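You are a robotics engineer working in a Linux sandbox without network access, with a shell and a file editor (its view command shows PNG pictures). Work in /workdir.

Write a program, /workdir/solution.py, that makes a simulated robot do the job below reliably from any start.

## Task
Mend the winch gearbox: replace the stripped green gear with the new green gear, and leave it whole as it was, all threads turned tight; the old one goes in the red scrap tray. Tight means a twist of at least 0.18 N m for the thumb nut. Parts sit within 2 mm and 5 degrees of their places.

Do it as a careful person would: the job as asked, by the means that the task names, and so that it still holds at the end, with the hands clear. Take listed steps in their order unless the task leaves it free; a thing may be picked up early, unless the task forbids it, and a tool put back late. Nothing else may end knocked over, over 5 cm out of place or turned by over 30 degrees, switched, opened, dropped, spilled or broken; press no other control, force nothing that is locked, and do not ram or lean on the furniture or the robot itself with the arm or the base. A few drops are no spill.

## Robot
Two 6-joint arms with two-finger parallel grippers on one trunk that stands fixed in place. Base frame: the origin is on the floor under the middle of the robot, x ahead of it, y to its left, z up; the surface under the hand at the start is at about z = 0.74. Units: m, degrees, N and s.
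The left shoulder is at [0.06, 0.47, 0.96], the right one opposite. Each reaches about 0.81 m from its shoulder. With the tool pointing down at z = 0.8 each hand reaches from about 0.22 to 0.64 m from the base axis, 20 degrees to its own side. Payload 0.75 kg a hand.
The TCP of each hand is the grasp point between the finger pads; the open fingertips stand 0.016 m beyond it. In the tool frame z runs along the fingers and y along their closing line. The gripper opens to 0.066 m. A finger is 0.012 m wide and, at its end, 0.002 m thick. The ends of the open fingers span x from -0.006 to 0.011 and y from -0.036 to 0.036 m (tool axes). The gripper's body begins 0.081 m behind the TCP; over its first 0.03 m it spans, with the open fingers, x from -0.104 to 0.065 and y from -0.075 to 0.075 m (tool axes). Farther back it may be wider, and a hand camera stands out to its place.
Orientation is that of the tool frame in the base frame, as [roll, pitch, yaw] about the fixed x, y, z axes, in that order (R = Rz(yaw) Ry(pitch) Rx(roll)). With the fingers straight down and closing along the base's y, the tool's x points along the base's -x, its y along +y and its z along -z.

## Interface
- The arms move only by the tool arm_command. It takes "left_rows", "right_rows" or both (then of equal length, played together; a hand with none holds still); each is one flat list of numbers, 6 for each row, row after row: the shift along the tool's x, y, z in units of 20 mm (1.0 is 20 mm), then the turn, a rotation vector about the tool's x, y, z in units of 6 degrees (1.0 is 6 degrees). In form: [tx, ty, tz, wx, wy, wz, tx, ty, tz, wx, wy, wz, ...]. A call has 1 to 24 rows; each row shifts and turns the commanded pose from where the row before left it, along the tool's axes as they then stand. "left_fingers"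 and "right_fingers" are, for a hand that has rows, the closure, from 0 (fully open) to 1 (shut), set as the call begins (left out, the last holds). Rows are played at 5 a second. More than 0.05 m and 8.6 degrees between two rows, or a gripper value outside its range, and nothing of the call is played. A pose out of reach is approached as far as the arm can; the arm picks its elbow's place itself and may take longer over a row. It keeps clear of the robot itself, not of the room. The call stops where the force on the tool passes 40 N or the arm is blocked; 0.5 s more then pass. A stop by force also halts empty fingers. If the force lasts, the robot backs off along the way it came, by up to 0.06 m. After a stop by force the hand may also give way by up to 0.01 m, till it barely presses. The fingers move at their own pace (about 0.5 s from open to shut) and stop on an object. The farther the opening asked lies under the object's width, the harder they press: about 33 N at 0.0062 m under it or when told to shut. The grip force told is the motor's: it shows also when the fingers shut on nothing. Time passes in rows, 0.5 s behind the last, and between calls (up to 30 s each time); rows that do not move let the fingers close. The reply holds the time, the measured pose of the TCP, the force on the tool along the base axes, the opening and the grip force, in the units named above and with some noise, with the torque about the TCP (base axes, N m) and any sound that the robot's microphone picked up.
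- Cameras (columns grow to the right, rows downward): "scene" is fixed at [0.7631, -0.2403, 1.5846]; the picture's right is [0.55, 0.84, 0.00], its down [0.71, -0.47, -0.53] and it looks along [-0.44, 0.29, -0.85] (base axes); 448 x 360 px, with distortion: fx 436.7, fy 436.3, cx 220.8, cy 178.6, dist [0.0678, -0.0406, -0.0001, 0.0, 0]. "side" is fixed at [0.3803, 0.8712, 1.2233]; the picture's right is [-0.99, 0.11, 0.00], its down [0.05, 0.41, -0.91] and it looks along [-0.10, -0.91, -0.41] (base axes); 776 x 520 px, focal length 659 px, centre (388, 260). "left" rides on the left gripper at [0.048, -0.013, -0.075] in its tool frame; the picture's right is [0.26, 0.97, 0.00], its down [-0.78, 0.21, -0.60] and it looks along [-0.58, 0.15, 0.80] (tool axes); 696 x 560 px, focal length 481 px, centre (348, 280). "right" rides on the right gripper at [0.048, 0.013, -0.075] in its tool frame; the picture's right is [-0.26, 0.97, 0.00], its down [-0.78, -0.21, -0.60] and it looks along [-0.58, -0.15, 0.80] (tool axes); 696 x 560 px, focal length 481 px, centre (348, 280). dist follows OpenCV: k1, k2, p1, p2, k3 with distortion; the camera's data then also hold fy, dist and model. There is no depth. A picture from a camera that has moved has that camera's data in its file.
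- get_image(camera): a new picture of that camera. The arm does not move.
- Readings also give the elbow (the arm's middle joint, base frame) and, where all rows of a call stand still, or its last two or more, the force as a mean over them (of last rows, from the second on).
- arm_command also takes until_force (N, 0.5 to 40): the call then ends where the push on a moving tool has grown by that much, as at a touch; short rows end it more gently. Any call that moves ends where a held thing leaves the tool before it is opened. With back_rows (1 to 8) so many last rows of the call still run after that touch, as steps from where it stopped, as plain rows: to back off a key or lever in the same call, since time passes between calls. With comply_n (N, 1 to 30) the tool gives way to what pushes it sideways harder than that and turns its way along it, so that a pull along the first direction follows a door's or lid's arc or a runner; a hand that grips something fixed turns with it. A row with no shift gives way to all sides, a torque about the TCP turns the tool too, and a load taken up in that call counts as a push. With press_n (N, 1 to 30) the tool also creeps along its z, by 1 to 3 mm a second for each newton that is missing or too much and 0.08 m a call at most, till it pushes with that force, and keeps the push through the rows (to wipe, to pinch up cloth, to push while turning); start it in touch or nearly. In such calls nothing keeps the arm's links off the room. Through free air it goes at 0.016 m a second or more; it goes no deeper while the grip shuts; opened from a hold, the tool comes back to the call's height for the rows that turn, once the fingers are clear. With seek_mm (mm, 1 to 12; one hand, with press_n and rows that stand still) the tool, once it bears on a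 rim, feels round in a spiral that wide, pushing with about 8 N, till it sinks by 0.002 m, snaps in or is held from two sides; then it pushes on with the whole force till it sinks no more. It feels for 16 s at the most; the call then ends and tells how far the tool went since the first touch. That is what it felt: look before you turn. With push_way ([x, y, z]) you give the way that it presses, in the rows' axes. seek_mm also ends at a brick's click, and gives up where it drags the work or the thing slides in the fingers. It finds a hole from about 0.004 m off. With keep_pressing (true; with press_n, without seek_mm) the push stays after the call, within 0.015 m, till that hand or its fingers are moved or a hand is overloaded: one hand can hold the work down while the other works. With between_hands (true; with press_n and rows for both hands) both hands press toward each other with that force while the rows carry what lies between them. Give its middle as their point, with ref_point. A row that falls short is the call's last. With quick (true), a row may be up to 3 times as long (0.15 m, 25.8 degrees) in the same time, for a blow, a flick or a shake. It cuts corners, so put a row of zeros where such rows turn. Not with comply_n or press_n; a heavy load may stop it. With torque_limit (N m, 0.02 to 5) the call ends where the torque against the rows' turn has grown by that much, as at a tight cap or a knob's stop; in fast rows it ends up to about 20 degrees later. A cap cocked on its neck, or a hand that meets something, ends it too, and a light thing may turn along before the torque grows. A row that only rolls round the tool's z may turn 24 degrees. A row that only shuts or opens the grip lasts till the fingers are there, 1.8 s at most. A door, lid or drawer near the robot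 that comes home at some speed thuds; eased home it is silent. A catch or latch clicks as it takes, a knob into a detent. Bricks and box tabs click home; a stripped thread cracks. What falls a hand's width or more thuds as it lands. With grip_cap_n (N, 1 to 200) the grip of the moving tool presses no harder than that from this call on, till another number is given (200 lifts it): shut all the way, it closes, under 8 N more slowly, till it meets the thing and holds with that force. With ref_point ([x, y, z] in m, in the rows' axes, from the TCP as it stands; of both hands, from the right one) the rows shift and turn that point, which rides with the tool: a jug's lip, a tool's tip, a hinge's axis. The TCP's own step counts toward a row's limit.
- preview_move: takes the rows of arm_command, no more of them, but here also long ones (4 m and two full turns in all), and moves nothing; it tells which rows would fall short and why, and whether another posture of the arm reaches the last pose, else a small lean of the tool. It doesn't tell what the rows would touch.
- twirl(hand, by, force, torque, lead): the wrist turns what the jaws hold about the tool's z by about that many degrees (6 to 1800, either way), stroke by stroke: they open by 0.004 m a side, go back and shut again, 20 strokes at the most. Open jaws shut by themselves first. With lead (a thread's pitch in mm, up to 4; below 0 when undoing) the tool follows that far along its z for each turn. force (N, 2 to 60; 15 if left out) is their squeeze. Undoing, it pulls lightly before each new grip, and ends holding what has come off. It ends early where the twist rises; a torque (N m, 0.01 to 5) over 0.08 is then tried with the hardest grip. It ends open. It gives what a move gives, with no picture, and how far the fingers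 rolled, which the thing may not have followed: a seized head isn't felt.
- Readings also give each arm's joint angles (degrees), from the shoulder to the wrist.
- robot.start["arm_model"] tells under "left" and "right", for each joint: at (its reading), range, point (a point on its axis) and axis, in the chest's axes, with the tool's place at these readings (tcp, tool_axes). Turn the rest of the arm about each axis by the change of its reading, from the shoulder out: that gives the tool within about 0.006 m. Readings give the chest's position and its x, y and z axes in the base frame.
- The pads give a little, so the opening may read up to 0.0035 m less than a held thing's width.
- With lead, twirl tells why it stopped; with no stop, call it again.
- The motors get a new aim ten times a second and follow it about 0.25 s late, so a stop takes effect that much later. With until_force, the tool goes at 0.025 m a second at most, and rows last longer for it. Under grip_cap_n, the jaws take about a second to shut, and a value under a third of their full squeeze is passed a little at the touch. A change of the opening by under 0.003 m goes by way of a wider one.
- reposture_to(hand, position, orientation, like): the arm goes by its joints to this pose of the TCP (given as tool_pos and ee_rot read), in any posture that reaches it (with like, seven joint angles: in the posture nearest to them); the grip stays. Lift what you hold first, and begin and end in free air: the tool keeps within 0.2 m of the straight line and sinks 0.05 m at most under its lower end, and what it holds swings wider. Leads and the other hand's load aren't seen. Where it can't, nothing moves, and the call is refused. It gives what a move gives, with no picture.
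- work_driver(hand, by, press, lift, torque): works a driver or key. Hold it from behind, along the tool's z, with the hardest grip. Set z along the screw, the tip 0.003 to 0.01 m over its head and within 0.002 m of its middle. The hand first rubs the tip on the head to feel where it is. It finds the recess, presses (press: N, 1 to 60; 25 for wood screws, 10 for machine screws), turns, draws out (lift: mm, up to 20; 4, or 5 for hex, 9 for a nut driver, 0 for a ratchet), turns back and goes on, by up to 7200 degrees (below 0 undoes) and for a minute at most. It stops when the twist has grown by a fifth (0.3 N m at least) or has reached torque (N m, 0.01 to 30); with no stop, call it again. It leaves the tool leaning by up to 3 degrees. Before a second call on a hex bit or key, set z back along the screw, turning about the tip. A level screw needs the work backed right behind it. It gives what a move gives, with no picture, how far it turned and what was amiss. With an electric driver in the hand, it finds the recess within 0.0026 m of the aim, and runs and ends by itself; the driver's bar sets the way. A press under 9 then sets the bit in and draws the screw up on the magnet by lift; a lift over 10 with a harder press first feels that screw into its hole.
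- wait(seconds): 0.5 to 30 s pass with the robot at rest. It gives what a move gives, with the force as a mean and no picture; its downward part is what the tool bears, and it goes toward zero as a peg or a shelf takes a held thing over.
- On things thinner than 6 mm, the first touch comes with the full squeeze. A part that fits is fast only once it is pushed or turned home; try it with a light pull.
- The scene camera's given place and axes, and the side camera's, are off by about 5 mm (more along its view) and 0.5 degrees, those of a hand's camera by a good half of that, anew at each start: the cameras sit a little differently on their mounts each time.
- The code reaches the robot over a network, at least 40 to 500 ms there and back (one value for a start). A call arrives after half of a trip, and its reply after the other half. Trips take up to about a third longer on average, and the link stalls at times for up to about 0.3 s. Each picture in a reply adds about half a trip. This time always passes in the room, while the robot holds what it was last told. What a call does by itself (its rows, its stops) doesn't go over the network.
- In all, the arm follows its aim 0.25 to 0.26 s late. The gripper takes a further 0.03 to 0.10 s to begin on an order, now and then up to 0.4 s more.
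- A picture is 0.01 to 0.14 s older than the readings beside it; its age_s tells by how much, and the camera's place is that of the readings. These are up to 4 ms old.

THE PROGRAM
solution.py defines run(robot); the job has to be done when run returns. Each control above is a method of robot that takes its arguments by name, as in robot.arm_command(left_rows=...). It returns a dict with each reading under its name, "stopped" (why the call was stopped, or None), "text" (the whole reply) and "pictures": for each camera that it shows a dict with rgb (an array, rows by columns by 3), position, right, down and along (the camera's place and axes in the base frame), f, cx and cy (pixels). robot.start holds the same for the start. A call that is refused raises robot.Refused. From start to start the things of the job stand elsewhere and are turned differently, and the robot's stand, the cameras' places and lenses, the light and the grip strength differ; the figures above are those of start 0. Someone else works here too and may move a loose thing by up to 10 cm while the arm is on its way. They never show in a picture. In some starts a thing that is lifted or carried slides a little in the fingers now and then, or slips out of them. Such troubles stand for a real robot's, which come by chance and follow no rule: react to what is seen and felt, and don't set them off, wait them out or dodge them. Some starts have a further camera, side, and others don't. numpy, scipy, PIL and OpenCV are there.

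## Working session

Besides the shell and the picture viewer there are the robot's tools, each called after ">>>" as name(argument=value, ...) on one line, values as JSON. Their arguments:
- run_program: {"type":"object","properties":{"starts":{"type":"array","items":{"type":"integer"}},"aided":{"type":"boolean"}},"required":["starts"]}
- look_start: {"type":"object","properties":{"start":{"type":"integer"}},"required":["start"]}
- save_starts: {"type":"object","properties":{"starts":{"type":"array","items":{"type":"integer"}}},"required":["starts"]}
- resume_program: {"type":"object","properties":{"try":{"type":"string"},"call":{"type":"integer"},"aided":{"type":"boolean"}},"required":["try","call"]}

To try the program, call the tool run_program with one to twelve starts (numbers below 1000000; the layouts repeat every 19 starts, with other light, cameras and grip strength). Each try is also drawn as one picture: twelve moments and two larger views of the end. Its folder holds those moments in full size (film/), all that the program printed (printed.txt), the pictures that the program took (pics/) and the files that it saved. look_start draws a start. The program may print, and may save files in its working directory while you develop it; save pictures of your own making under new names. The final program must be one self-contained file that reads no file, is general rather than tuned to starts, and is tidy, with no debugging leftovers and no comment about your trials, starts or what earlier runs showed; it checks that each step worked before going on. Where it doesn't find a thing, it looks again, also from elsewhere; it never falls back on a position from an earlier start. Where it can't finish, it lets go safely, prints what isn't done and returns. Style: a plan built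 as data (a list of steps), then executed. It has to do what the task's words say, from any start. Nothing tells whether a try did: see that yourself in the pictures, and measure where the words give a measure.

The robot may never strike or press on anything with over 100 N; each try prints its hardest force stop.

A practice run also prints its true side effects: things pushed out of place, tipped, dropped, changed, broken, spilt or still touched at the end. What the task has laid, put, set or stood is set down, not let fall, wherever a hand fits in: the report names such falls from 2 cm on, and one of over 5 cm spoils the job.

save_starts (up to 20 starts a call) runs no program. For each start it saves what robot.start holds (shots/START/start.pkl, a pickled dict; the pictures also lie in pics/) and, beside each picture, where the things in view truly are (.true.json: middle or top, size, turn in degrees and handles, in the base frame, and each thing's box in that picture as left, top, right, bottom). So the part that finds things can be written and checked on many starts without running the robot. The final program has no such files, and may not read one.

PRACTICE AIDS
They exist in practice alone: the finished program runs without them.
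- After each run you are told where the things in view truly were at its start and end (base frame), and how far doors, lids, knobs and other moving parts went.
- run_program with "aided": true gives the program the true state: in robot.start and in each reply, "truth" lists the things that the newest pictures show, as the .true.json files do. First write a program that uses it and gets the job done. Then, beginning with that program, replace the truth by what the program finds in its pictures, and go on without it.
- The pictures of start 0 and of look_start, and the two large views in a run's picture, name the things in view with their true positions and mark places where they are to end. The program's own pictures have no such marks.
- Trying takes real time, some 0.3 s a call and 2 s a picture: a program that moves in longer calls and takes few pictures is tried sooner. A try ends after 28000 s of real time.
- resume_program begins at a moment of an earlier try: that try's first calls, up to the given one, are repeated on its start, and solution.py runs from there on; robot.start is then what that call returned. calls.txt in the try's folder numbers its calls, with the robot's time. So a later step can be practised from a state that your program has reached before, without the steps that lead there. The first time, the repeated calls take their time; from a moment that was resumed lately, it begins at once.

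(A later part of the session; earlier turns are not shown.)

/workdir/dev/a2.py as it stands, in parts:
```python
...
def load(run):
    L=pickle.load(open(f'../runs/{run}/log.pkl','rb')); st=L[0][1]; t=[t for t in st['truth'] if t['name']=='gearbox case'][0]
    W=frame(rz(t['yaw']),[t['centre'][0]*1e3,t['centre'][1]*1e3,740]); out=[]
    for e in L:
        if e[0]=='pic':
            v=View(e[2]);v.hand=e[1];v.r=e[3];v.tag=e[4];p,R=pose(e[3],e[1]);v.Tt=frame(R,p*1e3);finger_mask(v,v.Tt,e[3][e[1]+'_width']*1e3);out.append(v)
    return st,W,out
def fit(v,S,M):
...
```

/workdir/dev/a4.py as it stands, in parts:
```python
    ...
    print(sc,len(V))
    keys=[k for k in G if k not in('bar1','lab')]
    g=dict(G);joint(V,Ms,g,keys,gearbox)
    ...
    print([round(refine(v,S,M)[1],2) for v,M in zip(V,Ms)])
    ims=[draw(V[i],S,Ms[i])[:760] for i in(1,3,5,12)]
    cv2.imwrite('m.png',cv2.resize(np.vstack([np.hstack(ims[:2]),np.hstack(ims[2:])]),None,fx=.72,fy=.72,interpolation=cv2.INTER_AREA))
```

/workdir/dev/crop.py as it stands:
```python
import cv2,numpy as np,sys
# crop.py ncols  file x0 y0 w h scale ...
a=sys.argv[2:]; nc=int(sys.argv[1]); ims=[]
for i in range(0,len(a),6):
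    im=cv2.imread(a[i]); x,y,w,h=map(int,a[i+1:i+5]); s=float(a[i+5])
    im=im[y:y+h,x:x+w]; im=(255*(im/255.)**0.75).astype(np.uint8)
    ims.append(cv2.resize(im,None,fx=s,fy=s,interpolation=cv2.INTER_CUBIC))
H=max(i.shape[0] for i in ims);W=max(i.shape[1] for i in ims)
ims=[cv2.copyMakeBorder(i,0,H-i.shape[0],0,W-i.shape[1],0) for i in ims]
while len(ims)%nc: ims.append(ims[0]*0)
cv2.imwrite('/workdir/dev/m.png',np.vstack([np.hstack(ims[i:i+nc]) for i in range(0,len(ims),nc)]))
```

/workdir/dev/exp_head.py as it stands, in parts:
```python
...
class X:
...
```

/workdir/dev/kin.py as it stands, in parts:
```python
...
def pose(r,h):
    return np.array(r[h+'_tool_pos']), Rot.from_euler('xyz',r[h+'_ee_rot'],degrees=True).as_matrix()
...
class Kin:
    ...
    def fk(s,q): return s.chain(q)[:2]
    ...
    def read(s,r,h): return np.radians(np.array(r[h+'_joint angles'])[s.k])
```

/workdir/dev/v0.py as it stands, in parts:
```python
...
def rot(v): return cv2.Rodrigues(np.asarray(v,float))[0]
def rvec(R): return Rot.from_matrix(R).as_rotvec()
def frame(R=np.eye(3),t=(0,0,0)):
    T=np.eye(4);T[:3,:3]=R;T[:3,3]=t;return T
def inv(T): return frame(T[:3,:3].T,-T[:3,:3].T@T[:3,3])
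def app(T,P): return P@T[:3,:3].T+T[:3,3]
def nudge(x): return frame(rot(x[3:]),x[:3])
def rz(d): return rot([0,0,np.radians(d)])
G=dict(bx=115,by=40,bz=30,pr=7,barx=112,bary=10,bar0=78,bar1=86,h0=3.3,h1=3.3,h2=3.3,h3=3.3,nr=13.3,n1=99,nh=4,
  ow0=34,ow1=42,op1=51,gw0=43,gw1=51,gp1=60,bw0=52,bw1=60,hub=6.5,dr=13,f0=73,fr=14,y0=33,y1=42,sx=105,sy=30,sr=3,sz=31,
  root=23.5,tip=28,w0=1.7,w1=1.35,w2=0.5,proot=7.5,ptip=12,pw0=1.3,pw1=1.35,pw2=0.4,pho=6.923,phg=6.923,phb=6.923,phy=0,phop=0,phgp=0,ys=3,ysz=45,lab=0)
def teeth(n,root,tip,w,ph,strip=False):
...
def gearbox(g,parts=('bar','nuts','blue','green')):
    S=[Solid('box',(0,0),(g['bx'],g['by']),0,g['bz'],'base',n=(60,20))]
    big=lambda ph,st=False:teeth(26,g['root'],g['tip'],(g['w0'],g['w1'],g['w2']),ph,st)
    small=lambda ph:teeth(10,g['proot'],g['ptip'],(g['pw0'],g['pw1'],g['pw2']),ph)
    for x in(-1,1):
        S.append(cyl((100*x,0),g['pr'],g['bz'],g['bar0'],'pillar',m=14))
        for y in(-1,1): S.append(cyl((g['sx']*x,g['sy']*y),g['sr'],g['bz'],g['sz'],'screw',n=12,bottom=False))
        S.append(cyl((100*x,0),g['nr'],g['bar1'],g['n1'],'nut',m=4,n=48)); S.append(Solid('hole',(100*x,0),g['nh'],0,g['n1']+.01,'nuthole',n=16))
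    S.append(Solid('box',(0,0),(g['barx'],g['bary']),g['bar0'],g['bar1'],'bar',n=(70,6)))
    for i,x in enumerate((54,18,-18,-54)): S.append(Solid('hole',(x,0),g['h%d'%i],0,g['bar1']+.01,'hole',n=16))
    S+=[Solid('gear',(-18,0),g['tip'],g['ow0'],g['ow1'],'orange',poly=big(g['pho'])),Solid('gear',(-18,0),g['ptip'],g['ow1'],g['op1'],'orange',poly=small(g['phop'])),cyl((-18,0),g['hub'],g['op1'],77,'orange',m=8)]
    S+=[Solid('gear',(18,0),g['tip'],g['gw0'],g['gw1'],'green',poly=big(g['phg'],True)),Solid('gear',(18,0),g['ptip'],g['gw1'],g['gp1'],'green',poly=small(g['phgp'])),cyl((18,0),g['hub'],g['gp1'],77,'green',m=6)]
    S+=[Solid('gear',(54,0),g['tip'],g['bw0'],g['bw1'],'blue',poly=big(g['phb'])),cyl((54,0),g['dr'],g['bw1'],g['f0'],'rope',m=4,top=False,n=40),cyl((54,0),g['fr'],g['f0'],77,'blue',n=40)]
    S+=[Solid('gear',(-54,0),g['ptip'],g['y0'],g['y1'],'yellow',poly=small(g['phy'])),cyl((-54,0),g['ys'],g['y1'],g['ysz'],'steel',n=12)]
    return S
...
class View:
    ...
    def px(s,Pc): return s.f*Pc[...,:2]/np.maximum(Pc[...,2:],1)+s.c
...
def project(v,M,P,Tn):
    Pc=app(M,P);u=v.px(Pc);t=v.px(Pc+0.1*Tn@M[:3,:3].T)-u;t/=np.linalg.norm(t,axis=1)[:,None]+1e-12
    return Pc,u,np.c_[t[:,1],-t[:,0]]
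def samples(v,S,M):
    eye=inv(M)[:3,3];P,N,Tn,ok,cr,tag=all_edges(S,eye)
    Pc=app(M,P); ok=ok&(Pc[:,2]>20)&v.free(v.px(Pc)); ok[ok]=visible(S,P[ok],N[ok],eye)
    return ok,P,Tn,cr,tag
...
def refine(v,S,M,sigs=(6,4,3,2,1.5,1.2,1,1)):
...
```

View /workdir/dev/m.png

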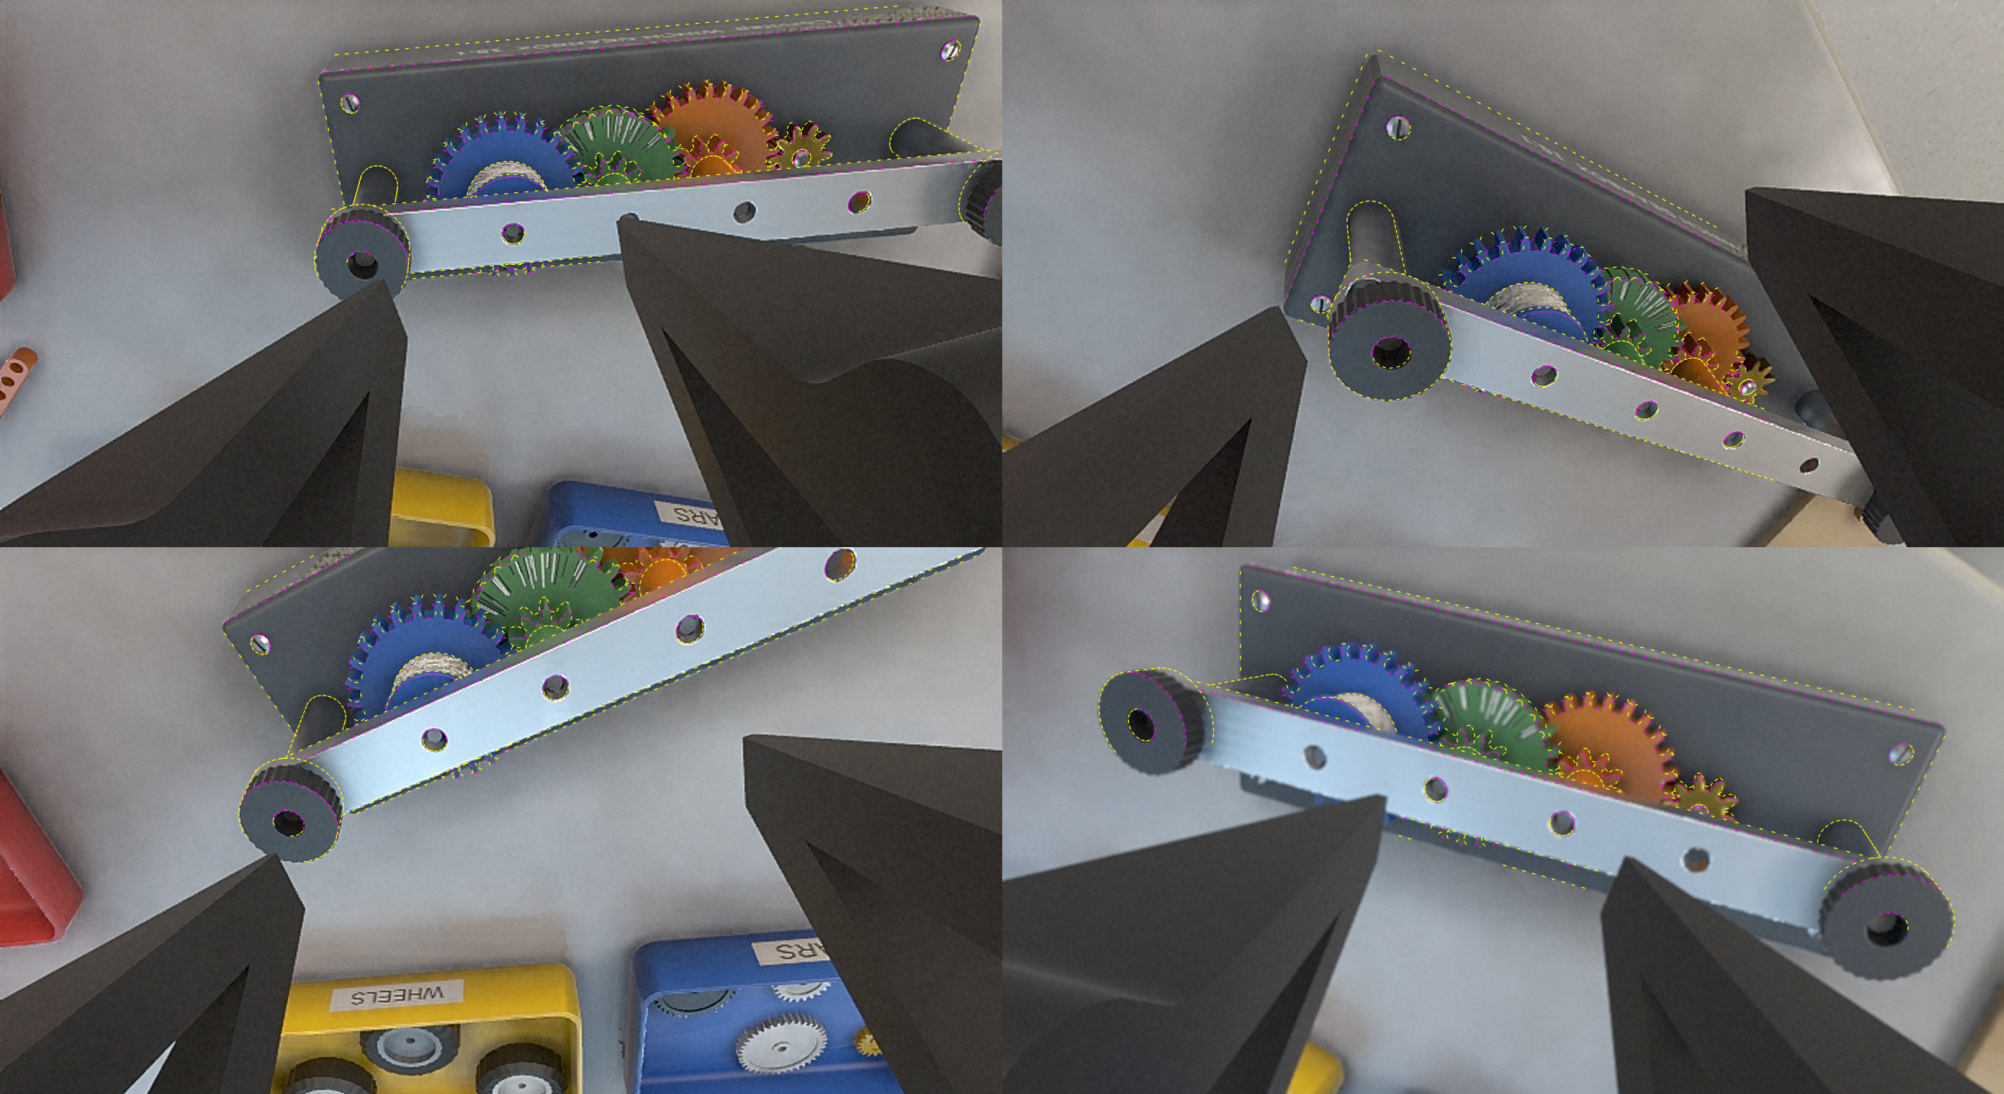

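```bash
cd /workdir/dev; export OMP_NUM_THREADS=1 OPENBLAS_NUM_THREADS=1; python3 - <<'E'
s=open('v0.py').read()
s=s.replace("(g['bx'],g['by']),0,","(g['bx'],g['by']),g['b0'],").replace("G=dict(bx=115,by=40,bz=30,","G=dict(b0=5,bx=114.5,by=39.5,bz=31,").replace("sz=31","sz=33").replace("dr=13,f0=73,fr=14","dr=14,f0=74.5,fr=14.7").replace("y0=33,","y0=34,").replace("ysz=45","ysz=44").replace("pw1=1.35,pw2=0.4","pw1=1.5,pw2=0.6").replace("n1=99","n1=98.5").replace("nr=13.3","nr=13.5")
open('v0.py','w').write(s)
s=open('a4.py').read()
s=s.replace("if k not in('bar1','lab')","if k not in('bar1','lab','w0','w2','pw0','pw2') and k[:2]!='ph'")
s=s.replace("    ims=[draw","    exit()\n    ims=[draw")
open('a4.py','w').write(s)
E
python3 a4.py | tail -2
cat > a5.py <<'E'
from a2 import *
g=pickle.load(open('g.pkl','rb'));S=gearbox(g);out={}
for run in('004_start3','004_start13','004_start17'):
    st,W,Vs=load(run);o=[]
    for v in Vs:
        M,s=fit(v,S,inv(v.T)@W);M,s=refine(v,S,M);o.append(dict(M=M,s=s,n=samples(v,S,M)[0].sum(),hand=v.hand,r={k:x for k,x in v.r.items() if k not in('pictures','truth')},T=v.T,Tt=v.Tt,tag=v.tag))
    out[run]=({k:x for k,x in st.items() if k!='pictures'},W,o)
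pickle.dump(out,open('fits.pkl','wb'))
E
python3 a5.py; cat > a6.py <<'E'
from v0 import *
import pickle
np.set_printoptions(precision=1,suppress=True,linewidth=200)
D=pickle.load(open('fits.pkl','rb'))
st,W,o=D['004_start3']
for e in o:
    C=W@inv(e['M']); Tt=C@inv(e['T'])@e['Tt']
    print(e['hand'][0],e['tag'][:1],'%.2f %4d'%(e['s'],e['n']),'dp',Tt[:3,3]-e['Tt'][:3,3],'dr',np.degrees(rvec(Tt[:3,:3]@e['Tt'][:3,:3].T)),np.array(e['r'][e['hand']+'_joint angles'])[[0,1,3,4,5,6]])
E
python3 a6.py
```

```text
{'b0': 6.32, 'bx': 114.07, 'by': 39.5, 'bz': 30.4, 'pr': 6.81, 'barx': 111.54, 'bary': 10.13, 'bar0': 78.66, 'h0': 3.32, 'h1': 3.27, 'h2': 3.27, 'h3': 3.21, 'nr': 13.56, 'n1': 98.27, 'nh': 4.19, 'ow0': 35.2, 'ow1': 42.03, 'op1': 50.54, 'gw0': 44.28, 'gw1': 50.74, 'gp1': 59.27, 'bw0': 52.98, 'bw1': 59.69, 'hub': 6.49, 'dr': 13.81, 'f0': 75.31, 'fr': 14.91, 'y0': 36.71, 'y1': 41.82, 'sx': 104.24, 'sy': 29.72, 'sr': 3.12, 'sz': 33.68, 'root': 23.5, 'tip': 27.79, 'w1': 1.43, 'proot': 7.76, 'ptip': 11.62, 'pw1': 1.57, 'ys': 2.92, 'ysz': 43.85}
[0.6, 0.56, 0.6, 0.55, 0.59, 0.57, 0.62, 0.62, 0.6, 0.6, 0.56, 0.55, 0.52, 0.52, 0.52, 0.5, 0.5, 0.45, 0.52, 0.55, 0.48, 0.54, 0.53, 0.58, 0.64, 0.67, 0.59, 0.61, 0.59, 0.6, 0.59, 0.64, 0.58, 0.63, 0.61, 0.6, 0.54, 0.63, 0.6, 0.62, 0.59, 0.58, 0.6, 0.6, 0.57, 0.59, 0.59, 0.62, 0.65, 0.59]
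r  0.38  537 dp [2.9 3.  4. ] dr [ 2.   4.4 -2.6] [53.8 40.8 49.1 10.9 79.  59.2]
r  0.60  977 dp [3.2 0.4 0.4] dr [ 3.6  2.2 -3.9] [50.7 27.5 86.7  7.3 49.4 35.7]
r  0.56 1021 dp [-1.2  1.8 -1.5] dr [ 3.6  2.1 -2.5] [49.9 35.  58.3 -0.9 85.9 17.3]
r  0.60 1119 dp [ 0.   0.8 -0.4] dr [ 3.4  2.5 -2.5] [54.2 42.9 49.   1.8 81.2 28.7]
r  0.63  337 dp [-0.6  1.5  0.2] dr [ 3.6  2.2 -2.3] [48.3 36.7 52.9 -2.1 82.1 16.1]
r  0.55  825 dp [2.1 4.1 0.4] dr [ 4.1  2.1 -3.5] [ 42.2  32.3  74.5   8.3  73.5 -26.3]
r  0.59  999 dp [-1.   0.2 -1.6] dr [ 3.3  2.6 -2.5] [59.2 41.9 51.8 -2.7 82.4 30.9]
r  0.64  392 dp [-1.3 -0.3 -0.4] dr [ 4.   2.2 -2.1] [49.  35.9 52.9 -2.2 83.4 42.4]
r  0.64  366 dp [-0.7  1.7 -2.3] dr [ 3.6  2.7 -1.4] [ 55.7  44.1  34.7  -9.2  91.5 -19.6]
r  0.57  729 dp [-3.7 -1.1 -2.7] dr [ 3.9  1.4 -2.3] [55.8 40.9 51.1 -9.8 84.1 43.9]
r  0.62  633 dp [-0.   0.6  0.8] dr [ 3.8  2.3 -2.4] [49.2 38.4 52.5  3.4 79.6 26.3]
r  0.62  883 dp [-0.8  2.8 -0.9] dr [ 3.5  2.7 -1.9] [ 53.   43.6  40.8   0.6  93.3 -24.4]
r  0.60  669 dp [-1.8  0.7 -2.7] dr [ 4.   2.  -2.8] [52.6 30.4 69.7 -8.9 78.9 14.5]
r  0.60  947 dp [-0.9  0.7  2. ] dr [ 3.4  2.2 -3. ] [47.7 43.8 53.3 12.3 82.4 68.6]
r  0.56  631 dp [-0.3  3.  -0.1] dr [ 3.8  2.6 -1.8] [ 47.8  40.5  43.9   0.6  96.7 -39.4]
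r  0.55  739 dp [0.8 4.6 2.4] dr [ 3.6  2.3 -2.9] [ 45.6  35.6  61.1  15.2  83.3 -23.5]
r s 0.59  940 dp [-1.6  0.3 -1.2] dr [ 3.6  2.1 -2.9] [51.6 36.9 61.4  0.1 81.6 51.6]
r s 0.60  858 dp [-1.8  0.5 -1.3] dr [ 3.5  2.  -3.1] [53.3 35.2 66.8  0.1 79.2 53.3]
r s 0.60  906 dp [-2.1  0.4 -1.3] dr [ 3.4  2.  -3.1] [52.9 35.1 65.5  0.1 79.7 52.9]
r s 0.60  992 dp [-1.9  0.2 -1.5] dr [ 3.5  2.1 -2.8] [53.4 37.4 60.5  0.  82.  53.4]
r s 0.60  835 dp [-2.   0.6 -1.1] dr [ 3.5  1.9 -3.1] [52.3 34.8 67.4  0.  78.9 52.2]
r s 0.60  940 dp [-1.9  0.6 -1.4] dr [ 3.5  2.  -3. ] [52.4 34.7 65.5  0.  79.8 52.4]
r s 0.60  955 dp [-2.2  0.6 -1.4] dr [ 3.5  2.  -2.9] [52.5 34.8 63.3  0.  82.3 52.5]
r s 0.60  932 dp [-2.   0.5 -1.4] dr [ 3.5  2.  -3.1] [52.5 35.1 65.6  0.  78.8 52.6]
r s 0.60  924 dp [-1.9  0.3 -1.4] dr [ 3.5  2.  -3. ] [52.6 35.2 65.3  0.  79.8 52.6]
l  0.52  976 dp [-3.6 -3.2 -3.1] dr [-2.5  0.2  0.5] [50.  35.3 64.3 10.9 69.5 60.5]
l  0.52  891 dp [-4.5 -2.8 -4.4] dr [-3.1  0.1  0.4] [49.9 27.5 73.1 11.  77.3 36. ]
l  0.52  861 dp [-4.3 -2.3 -5.7] dr [-2.2  0.7  0.2] [56.2 37.2 64.  -7.6 74.1 68.3]
l  0.50 1150 dp [-4.5 -2.7 -5.3] dr [-2.2  0.6 -0.2] [59.5 37.6 51.1 -2.8 82.  64.8]
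l  0.50  827 dp [-5.2 -2.4 -5.1] dr [-2.8  0.2  0.1] [50.2 32.3 62.6  4.2 83.7 32.3]
l  0.45  445 dp [-4.8 -3.2 -1.5] dr [-2.6  0.4  0.2] [48.7 27.4 66.6  8.5 83.3  3.8]
l  0.48  265 dp [-3.9 -2.8 -3.2] dr [-3.3 -0.1  0.7] [44.9 36.6 66.3 17.2 78.9  3.9]
l  0.52  807 dp [-1.2 -3.7 -2.7] dr [-2.4  0.2  0.7] [50.  28.2 76.1  9.7 59.3 -2.3]
l  0.55  775 dp [-2.7 -2.  -5.6] dr [-2.4  0.7 -0. ] [56.  38.3 60.  -8.2 74.6  4.8]
l  0.46  284 dp [-3.7 -2.4 -2.6] dr [-3.2  0.2  0.8] [47.5 36.4 66.9 12.8 78.  -8.7]
l  0.55  335 dp [-2.1 -3.  -3.7] dr [-2.6  0.5  0.2] [ 50.5  38.4  58.6   4.9  73.1 -28.6]
l  0.48 1018 dp [-5.4 -2.1 -4.4] dr [-2.6  0.5 -0.2] [52.  41.2 45.7  1.9 89.8 57.8]
l  0.54  843 dp [-3.5 -1.4 -6.7] dr [-2.   1.   0.2] [ 61.6  37.9  67.3 -18.2  69.7  70.9]
l  0.60  398 dp [-4.5 -0.6 -7.2] dr [-2.1  0.9 -0.1] [ 58.5  45.2  51.5 -17.2  83.9  85.4]
l  0.53  412 dp [-3.  -3.  -2.5] dr [-2.4  0.4 -0.2] [ 48.8  47.2  39.    8.   84.8 -37.1]
l  0.58  563 dp [-1.9 -2.8 -4.7] dr [-2.5  0.3  0.4] [52.5 31.5 74.5 -2.6 60.3 17.3]
l s 0.52  724 dp [-5.  -1.9 -5.3] dr [-2.8  0.4  0.1] [51.4 36.6 61.9 -0.1 81.5 51.3]
l s 0.54  612 dp [-5.3 -1.7 -4.7] dr [-2.9  0.3  0.2] [53.2 35.1 66.6 -0.1 79.5 53. ]
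l s 0.53  666 dp [-6.4 -1.8 -4.7] dr [-2.8 -0.1  0. ] [52.8 35.1 65.4 -0.1 80.  52.6]
l s 0.32  588 dp [-8.5 -3.9  3. ] dr [-2.1  0.7  0.4] [51.7 33.6 69.2 -0.1 78.3 51.5]
l s 0.51  734 dp [-4.8 -1.8 -5.4] dr [-2.9  0.6  0.1] [53.1 36.2 62.5 -0.1 81.2 52.9]
l s 0.55  651 dp [-5.4 -2.  -4.8] dr [-2.9  0.3  0.2] [52.8 36.2 64.6 -0.1 80.3 52.6]
l s 0.55  646 dp [-5.  -1.4 -5.5] dr [-3.   0.5  0.1] [52.7 35.7 63.6 -0.1 82.3 52.5]
l s 0.53  686 dp [-5.6 -2.1 -4.9] dr [-2.9  0.1  0.1] [52.7 35.5 65.7 -0.1 78.8 52.5]
l s 0.55  654 dp [-5.7 -1.9 -4.8] dr [-2.8  0.1  0.1] [52.7 35.5 65.4 -0.1 80.  52.5]
```

```bash
cd /workdir/dev; export OMP_NUM_THREADS=1 OPENBLAS_NUM_THREADS=1; cat > a7.py <<'E'
from v0 import *
from kin import Kin,pose
import pickle
from scipy.optimize import least_squares
np.set_printoptions(precision=2,suppress=True,linewidth=200)
D=pickle.load(open('fits.pkl','rb'))
for run,(st,W,o) in D.items():
  for h in('left','right'):
    K=Kin(st,h);E=[e for e in o if e['hand']==h and e['s']>0.45 and e['n']>500]
    for e in E:
        e['q']=K.read(e['r'],h); p,R=K.fk(e['q']); e['F']=frame(R,p*1e3); e['C']=inv(e['Tt'])@e['T']
    C0=E[0]['C']
    def res(x,mode,raw=False):
        out=[]
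        for e in E:
            dq=x[:6]*np.pi/180 if 'q' in mode else np.zeros(6)
            p,R=K.fk(e['q']+dq); T=frame(R,p*1e3)@inv(e['F'])@e['T']@inv(C0)
            if 'r' in mode: T=frame(rot(x[15:18]*np.pi/180)@T[:3,:3],T[:3,3]+x[18:21])
            T=T@nudge(np.r_[x[6:9],x[9:12]*np.pi/180])
            Wt=W@frame(rz(x[14]),[x[12],x[13],0]); Tm=Wt@inv(e['M'])@inv(C0)
            g=W[:3,3]+[0,0,70]
            out.append(np.r_[app(Tm@inv(T),g)-g,np.degrees(rvec(Tm[:3,:3]@T[:3,:3].T))])
        out=np.array(out)
        if raw: return out
        return np.r_[(out/[.4,.4,.4,.2,.2,.2]).ravel(),x/np.r_[[3]*6,[2]*3,[.3]*3,.4,.4,.3,[3]*3,[5]*3]]
    for mode in('q','r','qr'):
        x=least_squares(res,np.zeros(21),args=(mode,),loss='soft_l1').x;r=res(x,mode,True)
        print(run,h,mode,len(E),'rms',np.sqrt((r**2).mean(0)),'dq',x[:6],'mount',x[6:12],'r',x[15:])
E
python3 a7.py
```

```text
004_start3 left q 18 rms [0.31 0.36 0.46 0.2  0.22 0.12] dq [-0.24 -0.44  0.46  2.16 -1.32 -1.  ] mount [ 1.31  2.23  6.71  0.29 -0.45  0.01] r [0. 0. 0. 0. 0. 0.]
004_start3 left r 18 rms [0.61 0.22 0.94 0.13 0.3  0.17] dq [0. 0. 0. 0. 0. 0.] mount [ 0.84  1.59  3.03 -0.01 -0.29  2.49] r [-2.75  0.89  2.6  -3.8  -3.39 -1.65]
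004_start3 left qr 18 rms [0.23 0.19 0.48 0.15 0.21 0.08] dq [-0.72 -0.04 -0.53  2.03 -0.57 -1.28] mount [ 0.46  1.8   4.48  0.14 -0.13  0.01] r [-0.44 -0.29  0.28 -6.67  0.12 -3.8 ]
004_start3 right q 21 rms [0.23 0.26 0.34 0.14 0.25 0.05] dq [-1.23 -0.09 -0.27  3.98 -0.53  1.15] mount [-0.8  -2.31  3.6  -0.35 -0.51  0.  ] r [0. 0. 0. 0. 0. 0.]
004_start3 right r 21 rms [1.47 0.61 1.3  0.22 0.29 0.46] dq [0. 0. 0. 0. 0. 0.] mount [-1.22 -1.04 -0.44 -0.08 -0.45 -1.19] r [ 3.39  2.59 -4.5  -3.13  1.89 -1.43]
004_start3 right qr 21 rms [0.17 0.13 0.36 0.11 0.22 0.07] dq [-1.24 -0.07 -0.64  4.3  -0.07  1.55] mount [-1.36 -2.31  1.72 -0.28 -0.35  0.01] r [ 0.02 -0.53  0.55 -2.3  -1.95 -3.72]
004_start13 left q 23 rms [0.23 0.31 0.38 0.21 0.17 0.07] dq [-0.9  -0.37  0.3   2.4  -0.42  0.88] mount [ 0.49 -1.42  1.57  0.38 -0.25 -0.01] r [0. 0. 0. 0. 0. 0.]
004_start13 left r 23 rms [0.43 0.54 1.08 0.28 0.21 0.24] dq [0. 0. 0. 0. 0. 0.] mount [ 0.01 -1.55 -0.82  0.27 -0.22  0.53] r [-1.84  1.72  2.74 -0.37 -0.13 -0.73]
004_start13 left qr 23 rms [0.17 0.21 0.37 0.2  0.16 0.08] dq [-0.6  -0.43 -0.04  2.17  0.1   0.83] mount [ 0.08 -1.46  0.06  0.26 -0.22 -0.01] r [-0.38  0.11  0.13  1.37  1.31 -3.75]
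004_start13 right q 20 rms [0.17 0.2  0.36 0.16 0.09 0.04] dq [ 0.79 -0.04  0.11 -1.15 -1.13 -2.5 ] mount [ 0.83 -0.43  0.89 -0.23  0.09 -0.02] r [0. 0. 0. 0. 0. 0.]
004_start13 right r 20 rms [0.33 0.55 0.65 0.18 0.14 0.26] dq [0. 0. 0. 0. 0. 0.] mount [ 0.78 -0.73 -2.64 -0.19  0.24 -1.27] r [ 0.36 -1.72  1.83 -1.47  5.51 -3.5 ]
004_start13 right qr 20 rms [0.15 0.21 0.34 0.15 0.08 0.05] dq [ 0.54 -0.05  0.14 -1.41 -0.88 -2.73] mount [ 0.74 -0.29  0.   -0.17  0.12 -0.02] r [ 0.45  0.09 -0.36 -2.51  2.57 -0.77]
004_start17 left q 21 rms [0.22 0.27 0.33 0.16 0.15 0.05] dq [-0.4  -0.01  0.09  1.25 -0.5   0.82] mount [-1.22  0.57  4.    0.27 -0.23 -0.01] r [0. 0. 0. 0. 0. 0.]
004_start17 left r 21 rms [0.31 0.25 0.72 0.17 0.14 0.19] dq [0. 0. 0. 0. 0. 0.] mount [-1.2   0.3   2.16  0.14 -0.26  0.1 ] r [-1.12  0.86  1.76 -1.57 -0.19 -2.03]
004_start17 left qr 21 rms [0.21 0.18 0.31 0.14 0.11 0.04] dq [-0.52 -0.16 -0.02  1.49 -0.32  0.71] mount [-1.76  0.72  2.86  0.23 -0.06 -0.01] r [ 0.09 -0.34  0.17 -2.63  0.99 -3.16]
004_start17 right q 21 rms [0.16 0.16 0.26 0.08 0.09 0.03] dq [ 1.04  0.11  0.02 -2.25 -1.27 -1.98] mount [ 3.74 -0.57  1.73 -0.23 -0.23 -0.01] r [0. 0. 0. 0. 0. 0.]
004_start17 right r 21 rms [0.38 1.   0.84 0.11 0.18 0.47] dq [0. 0. 0. 0. 0. 0.] mount [ 3.84 -0.86 -1.59 -0.17  0.07 -0.2 ] r [-0.16 -2.86  2.86  0.5   4.84 -4.42]
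004_start17 right qr 21 rms [0.14 0.16 0.24 0.09 0.07 0.05] dq [ 0.98  0.14  0.04 -2.37 -1.03 -1.88] mount [ 3.54 -0.33  0.81 -0.08 -0.12 -0.01] r [ 0.47 -0.15  0.05 -0.61  1.08 -0.56]
```

```bash
cd /workdir; python3 dev/crop.py 3 runs/003_start12/pics/004_right.png 80 190 220 200 3 runs/003_start12/pics/004_right.png 460 110 220 200 3  runs/004_start3/pics/003_right.png 240 140 220 200 3 runs/004_start3/pics/008_right.png 200 130 330 300 2 shots/3/pics/000_left.png 60 110 220 200 3 shots/12/pics/000_side.png 320 150 220 200 3
```

```text
(no output)
```

View /workdir/dev/m.png

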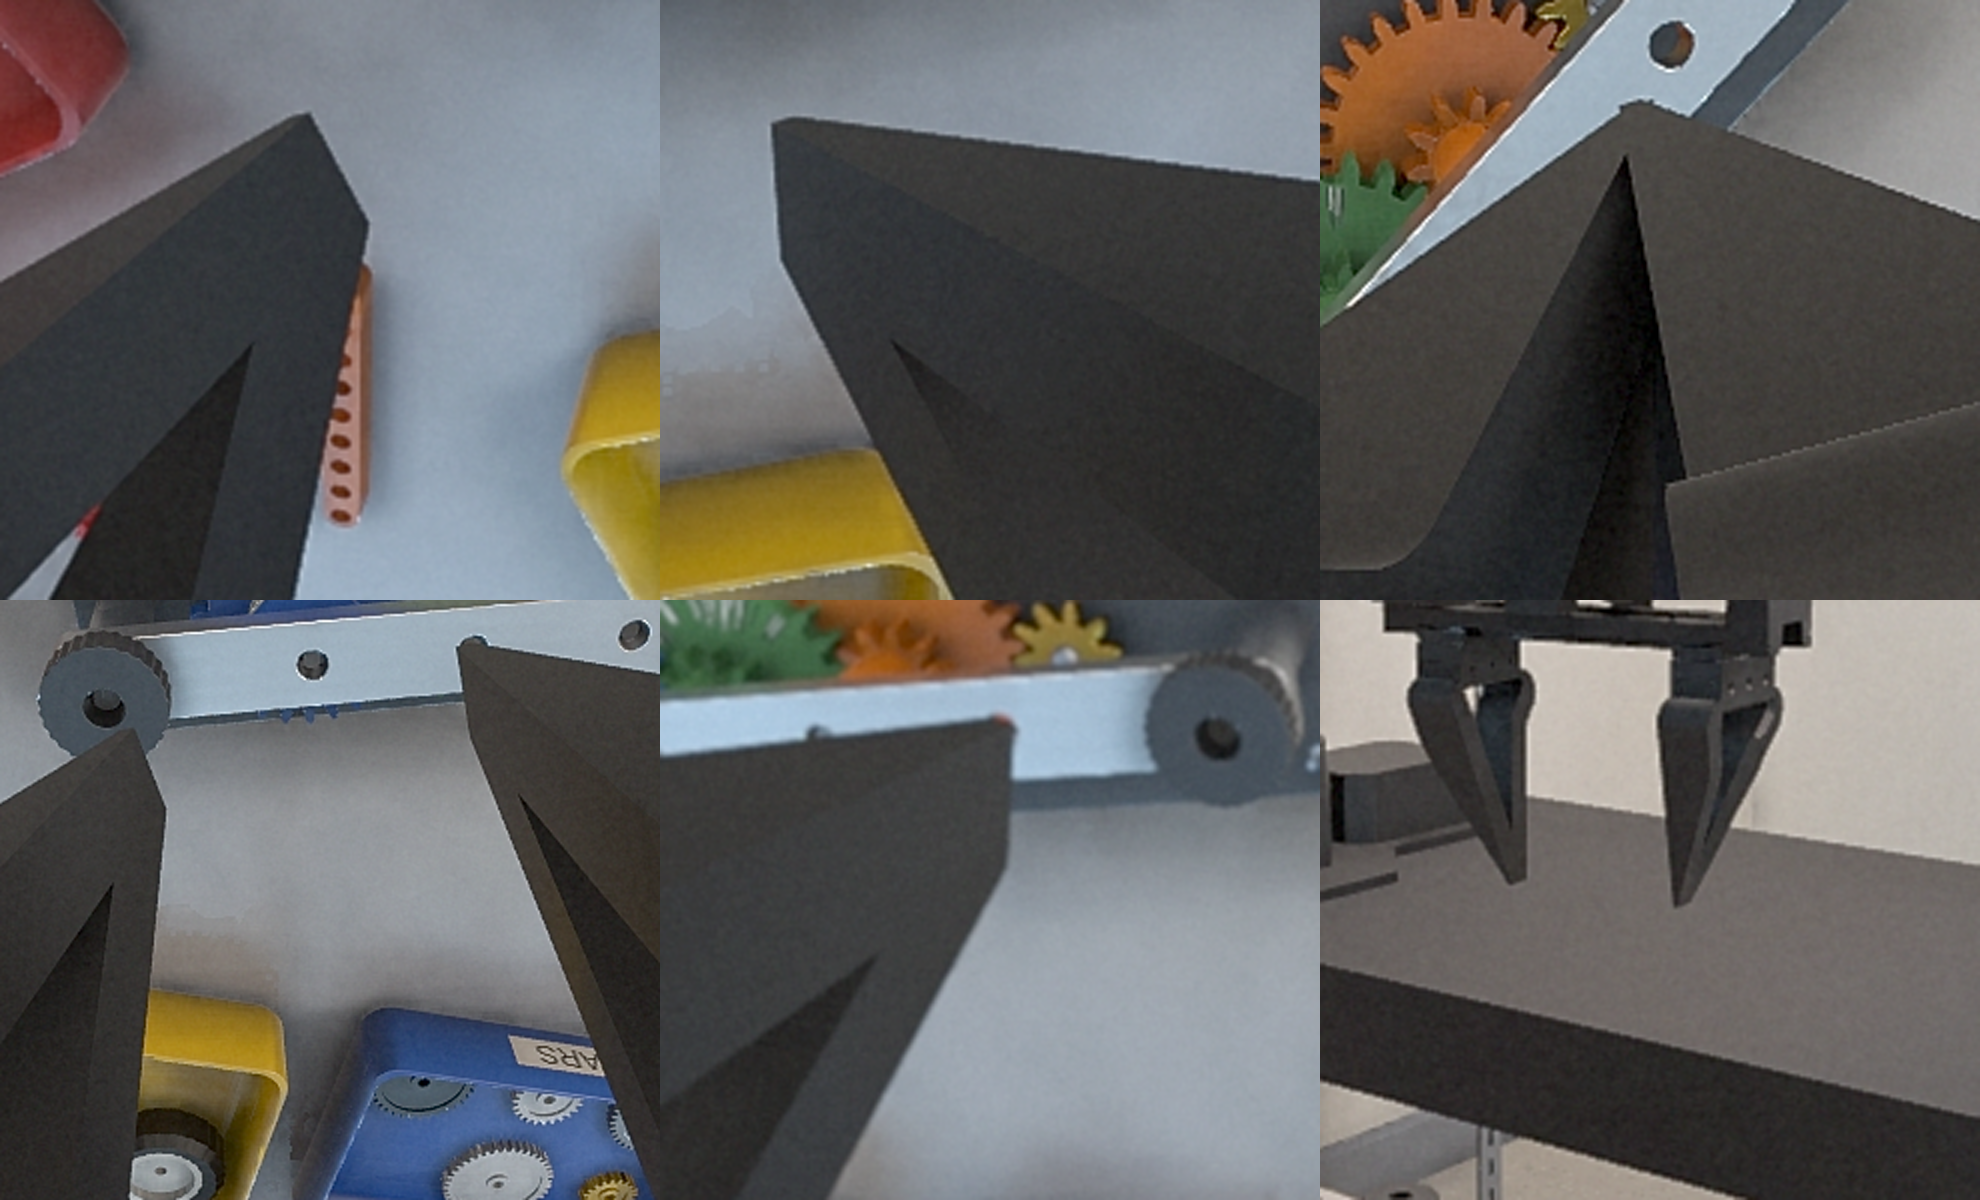

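```bash
cd /workdir/dev; export OMP_NUM_THREADS=1 OPENBLAS_NUM_THREADS=1; cat > a8.py <<'E'
from a2 import *
from scipy.optimize import least_squares
np.set_printoptions(precision=2,suppress=True,linewidth=200)
# per finger: tip xa,xb, yin, thick, zslope ; at z=-30: xc (inner -x), yin2, xd (outer +x), yout2
F0=np.array([[-4,7,0,2,0,-16,2,20,16]]*2,float)
def lines(F,w):
    P=[];Tn=[];N=[]
    for sg,f in zip((-1,1),F):
        xa,xb,yi,th,dz,xc,y2,xd,y3=f; y=lambda a:sg*(w/2+a)
        for a,b,n,out in(((xa,y(yi),16+dz),(xb,y(yi),16),10,(0,0,1)),((xa,y(yi),16+dz),(xc,y(y2),-30),24,(-1,0,0)),((xb,y(yi+th),16),(xd,y(y3),-30),24,(0,sg,0))):
            a,b=np.array(a),np.array(b);t=np.linspace(0.12,0.88,n)[:,None] if n==10 else np.linspace(0.04,0.8,n)[:,None]
            P.append(a+t*(b-a));Tn.append(np.tile((b-a)/np.linalg.norm(b-a),(n,1)));N.append(np.tile(out,(n,1)))
    return np.vstack(P),np.vstack(Tn),np.vstack(N)
def meas(v,M,P,Tn,N,r):
    Pc,u,n=project(v,M,P,Tn); n=n*np.sign(((v.px(app(M,P+0.1*N))-u)*n).sum(1))[:,None]
    d=np.arange(-r,r+.1,0.5);U=(u[:,None]+d[None,:,None]*n[:,None]).astype(np.float32)
    L=cv2.remap(v.im.mean(2),U[...,0],U[...,1],cv2.INTER_LINEAR); g=np.gradient(L,axis=1)*2
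    sc=g/(np.maximum.accumulate(L,1)+10)*np.exp(-d**2/(2*r*r)); j=np.clip(sc.argmax(1),4,len(d)-5);i=np.arange(len(u))
    j=j-3+np.array([g[a,b-3:b+4].argmax() for a,b in zip(i,j)]);j=np.clip(j,1,len(d)-2)
    off=d[j]+0.5*np.clip(0.5*(g[i,j-1]-g[i,j+1])/np.minimum(g[i,j-1]-2*g[i,j]+g[i,j+1],-1e-9),-1,1)
    ok=(g[i,j]>3)&(u[:,0]>r)&(u[:,0]<696-r)&(u[:,1]<560-r)
    return u+off[:,None]*n,n,ok
if __name__=='__main__':
  groups=[]
  for run in('004_start3','004_start13','004_start17'):
    st,W,Vs=load(run)
    for h in('left','right'):
        vs=[v for v in Vs if v.hand==h and not v.tag]
        for v in vs: v.wd=v.r[h+'_width']*1e3
        vs=[v for v in vs if v.wd>10]
        groups.append((run+h,vs,np.mean([inv(v.T)@v.Tt for v in vs],0)))
  for s in range(19):
    st=pickle.load(open(f'../shots/{s}/start.pkl','rb'))
    for h in('left','right'):
        v=View(st['pictures'][h]);p,R=pose(st,h);v.wd=st[h+'_width']*1e3;groups.append((str(s)+h,[v],inv(v.T)@frame(R,p*1e3)))
  F=F0.copy();X=np.zeros((len(groups),6))
  mount=lambda x:inv(nudge(np.r_[x[:3],np.radians(x[3:])]))
  for r in(40,30,20,10,6,4,4):
    obs=[[meas(v,M@mount(x),*lines(F,v.wd),r) for v in vs] for (_,vs,M),x in zip(groups,X)]
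    for it in range(3):
        H=np.eye(18)*0.01;b=np.zeros(18);keep=[]
        for k,((_,vs,M),ob) in enumerate(zip(groups,obs)):
            def res(z):
                return np.concatenate([((v.px(app(M@mount(z[:6]),lines(z[6:].reshape(2,9),v.wd)[0]))-u)*n).sum(1)[ok] for v,(u,n,ok) in zip(vs,ob)])
            z=np.r_[X[k],F.ravel()];e=res(z);J=np.array([(res(z+1e-3*d)-e)/1e-3 for d in np.eye(24)]).T
            w=1/(1+(e/(r/6))**2)**2/4; A=(J*w[:,None]).T@J; g=-(J*w[:,None]).T@e; Pr=np.diag([1/2.**2]*3+[1/.25**2]*3)
            A[:6,:6]+=Pr;g[:6]-=Pr@X[k];K=np.linalg.solve(A[:6,:6],np.c_[A[:6,6:],g[:6]])
            H+=A[6:,6:]-A[6:,:6]@K[:,:-1];b+=g[6:]-A[6:,:6]@K[:,-1];keep.append((K,np.median(np.abs(e))))
        d=np.linalg.solve(H,b);F+=d.reshape(2,9)
        for k,(K,_) in enumerate(keep): X[k]+=K[:,-1]-K[:,:-1]@d
  print(F);print(np.array([k[1] for k in keep]));print(X[:6]);print(X.mean(0),X.std(0),X[::2].mean(0),X[1::2].mean(0))
  ims=[]
  for k in(0,1,8,11):
    _,vs,M=groups[k];v=vs[0];im=v.rgb[...,::-1].copy()
    for u in v.px(app(M@mount(X[k]),lines(F,v.wd)[0])): cv2.circle(im,tuple((u*16).astype(int)),16,(0,255,255),-1,cv2.LINE_AA,4)
    ims.append(im[100:])
  cv2.imwrite('m.png',np.vstack([np.hstack(ims[:2]),np.hstack(ims[2:])]))
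E
time python3 a8.py
```

```text
[[ -1.88   8.05   0.45   1.86   0.01 -18.48   5.03  17.24  22.5 ]
 [ -1.94   7.83  -0.59   2.35   0.03 -18.47   3.96  17.13  21.62]]
[0.21 0.13 0.16 0.17 0.16 0.16 0.15 0.12 0.24 0.15 0.15 0.12 0.13 0.09 0.11 0.16 0.13 0.17 0.12 0.13 0.16 0.17 0.18 0.37 0.1  0.13 0.14 0.1  0.09 0.07 0.14 0.08 0.11 0.12 0.08 0.11 0.26 0.11 0.14
 0.11 0.13 0.08 0.14 0.1 ]
[[ 0.84  0.12  6.17  0.05 -0.1  -0.18]
 [-2.63 -1.68  2.24 -0.   -0.13  0.07]
 [-0.46 -2.37  1.39  0.1  -0.13 -0.09]
 [ 0.73  0.54  0.77  0.01  0.2   0.02]
 [-1.57  0.7   3.3   0.04  0.1  -0.26]
 [ 2.89 -1.27  1.74 -0.03  0.06  0.06]]
[ 0.   -0.    0.27 -0.   -0.   -0.  ] [1.76 1.67 2.83 0.08 0.06 0.14] [ 0.11 -0.23 -0.03  0.01 -0.01 -0.06] [-0.11  0.23  0.57 -0.01  0.01  0.05]
real	0m18.003s
user	0m15.741s
sys	0m2.191s
```

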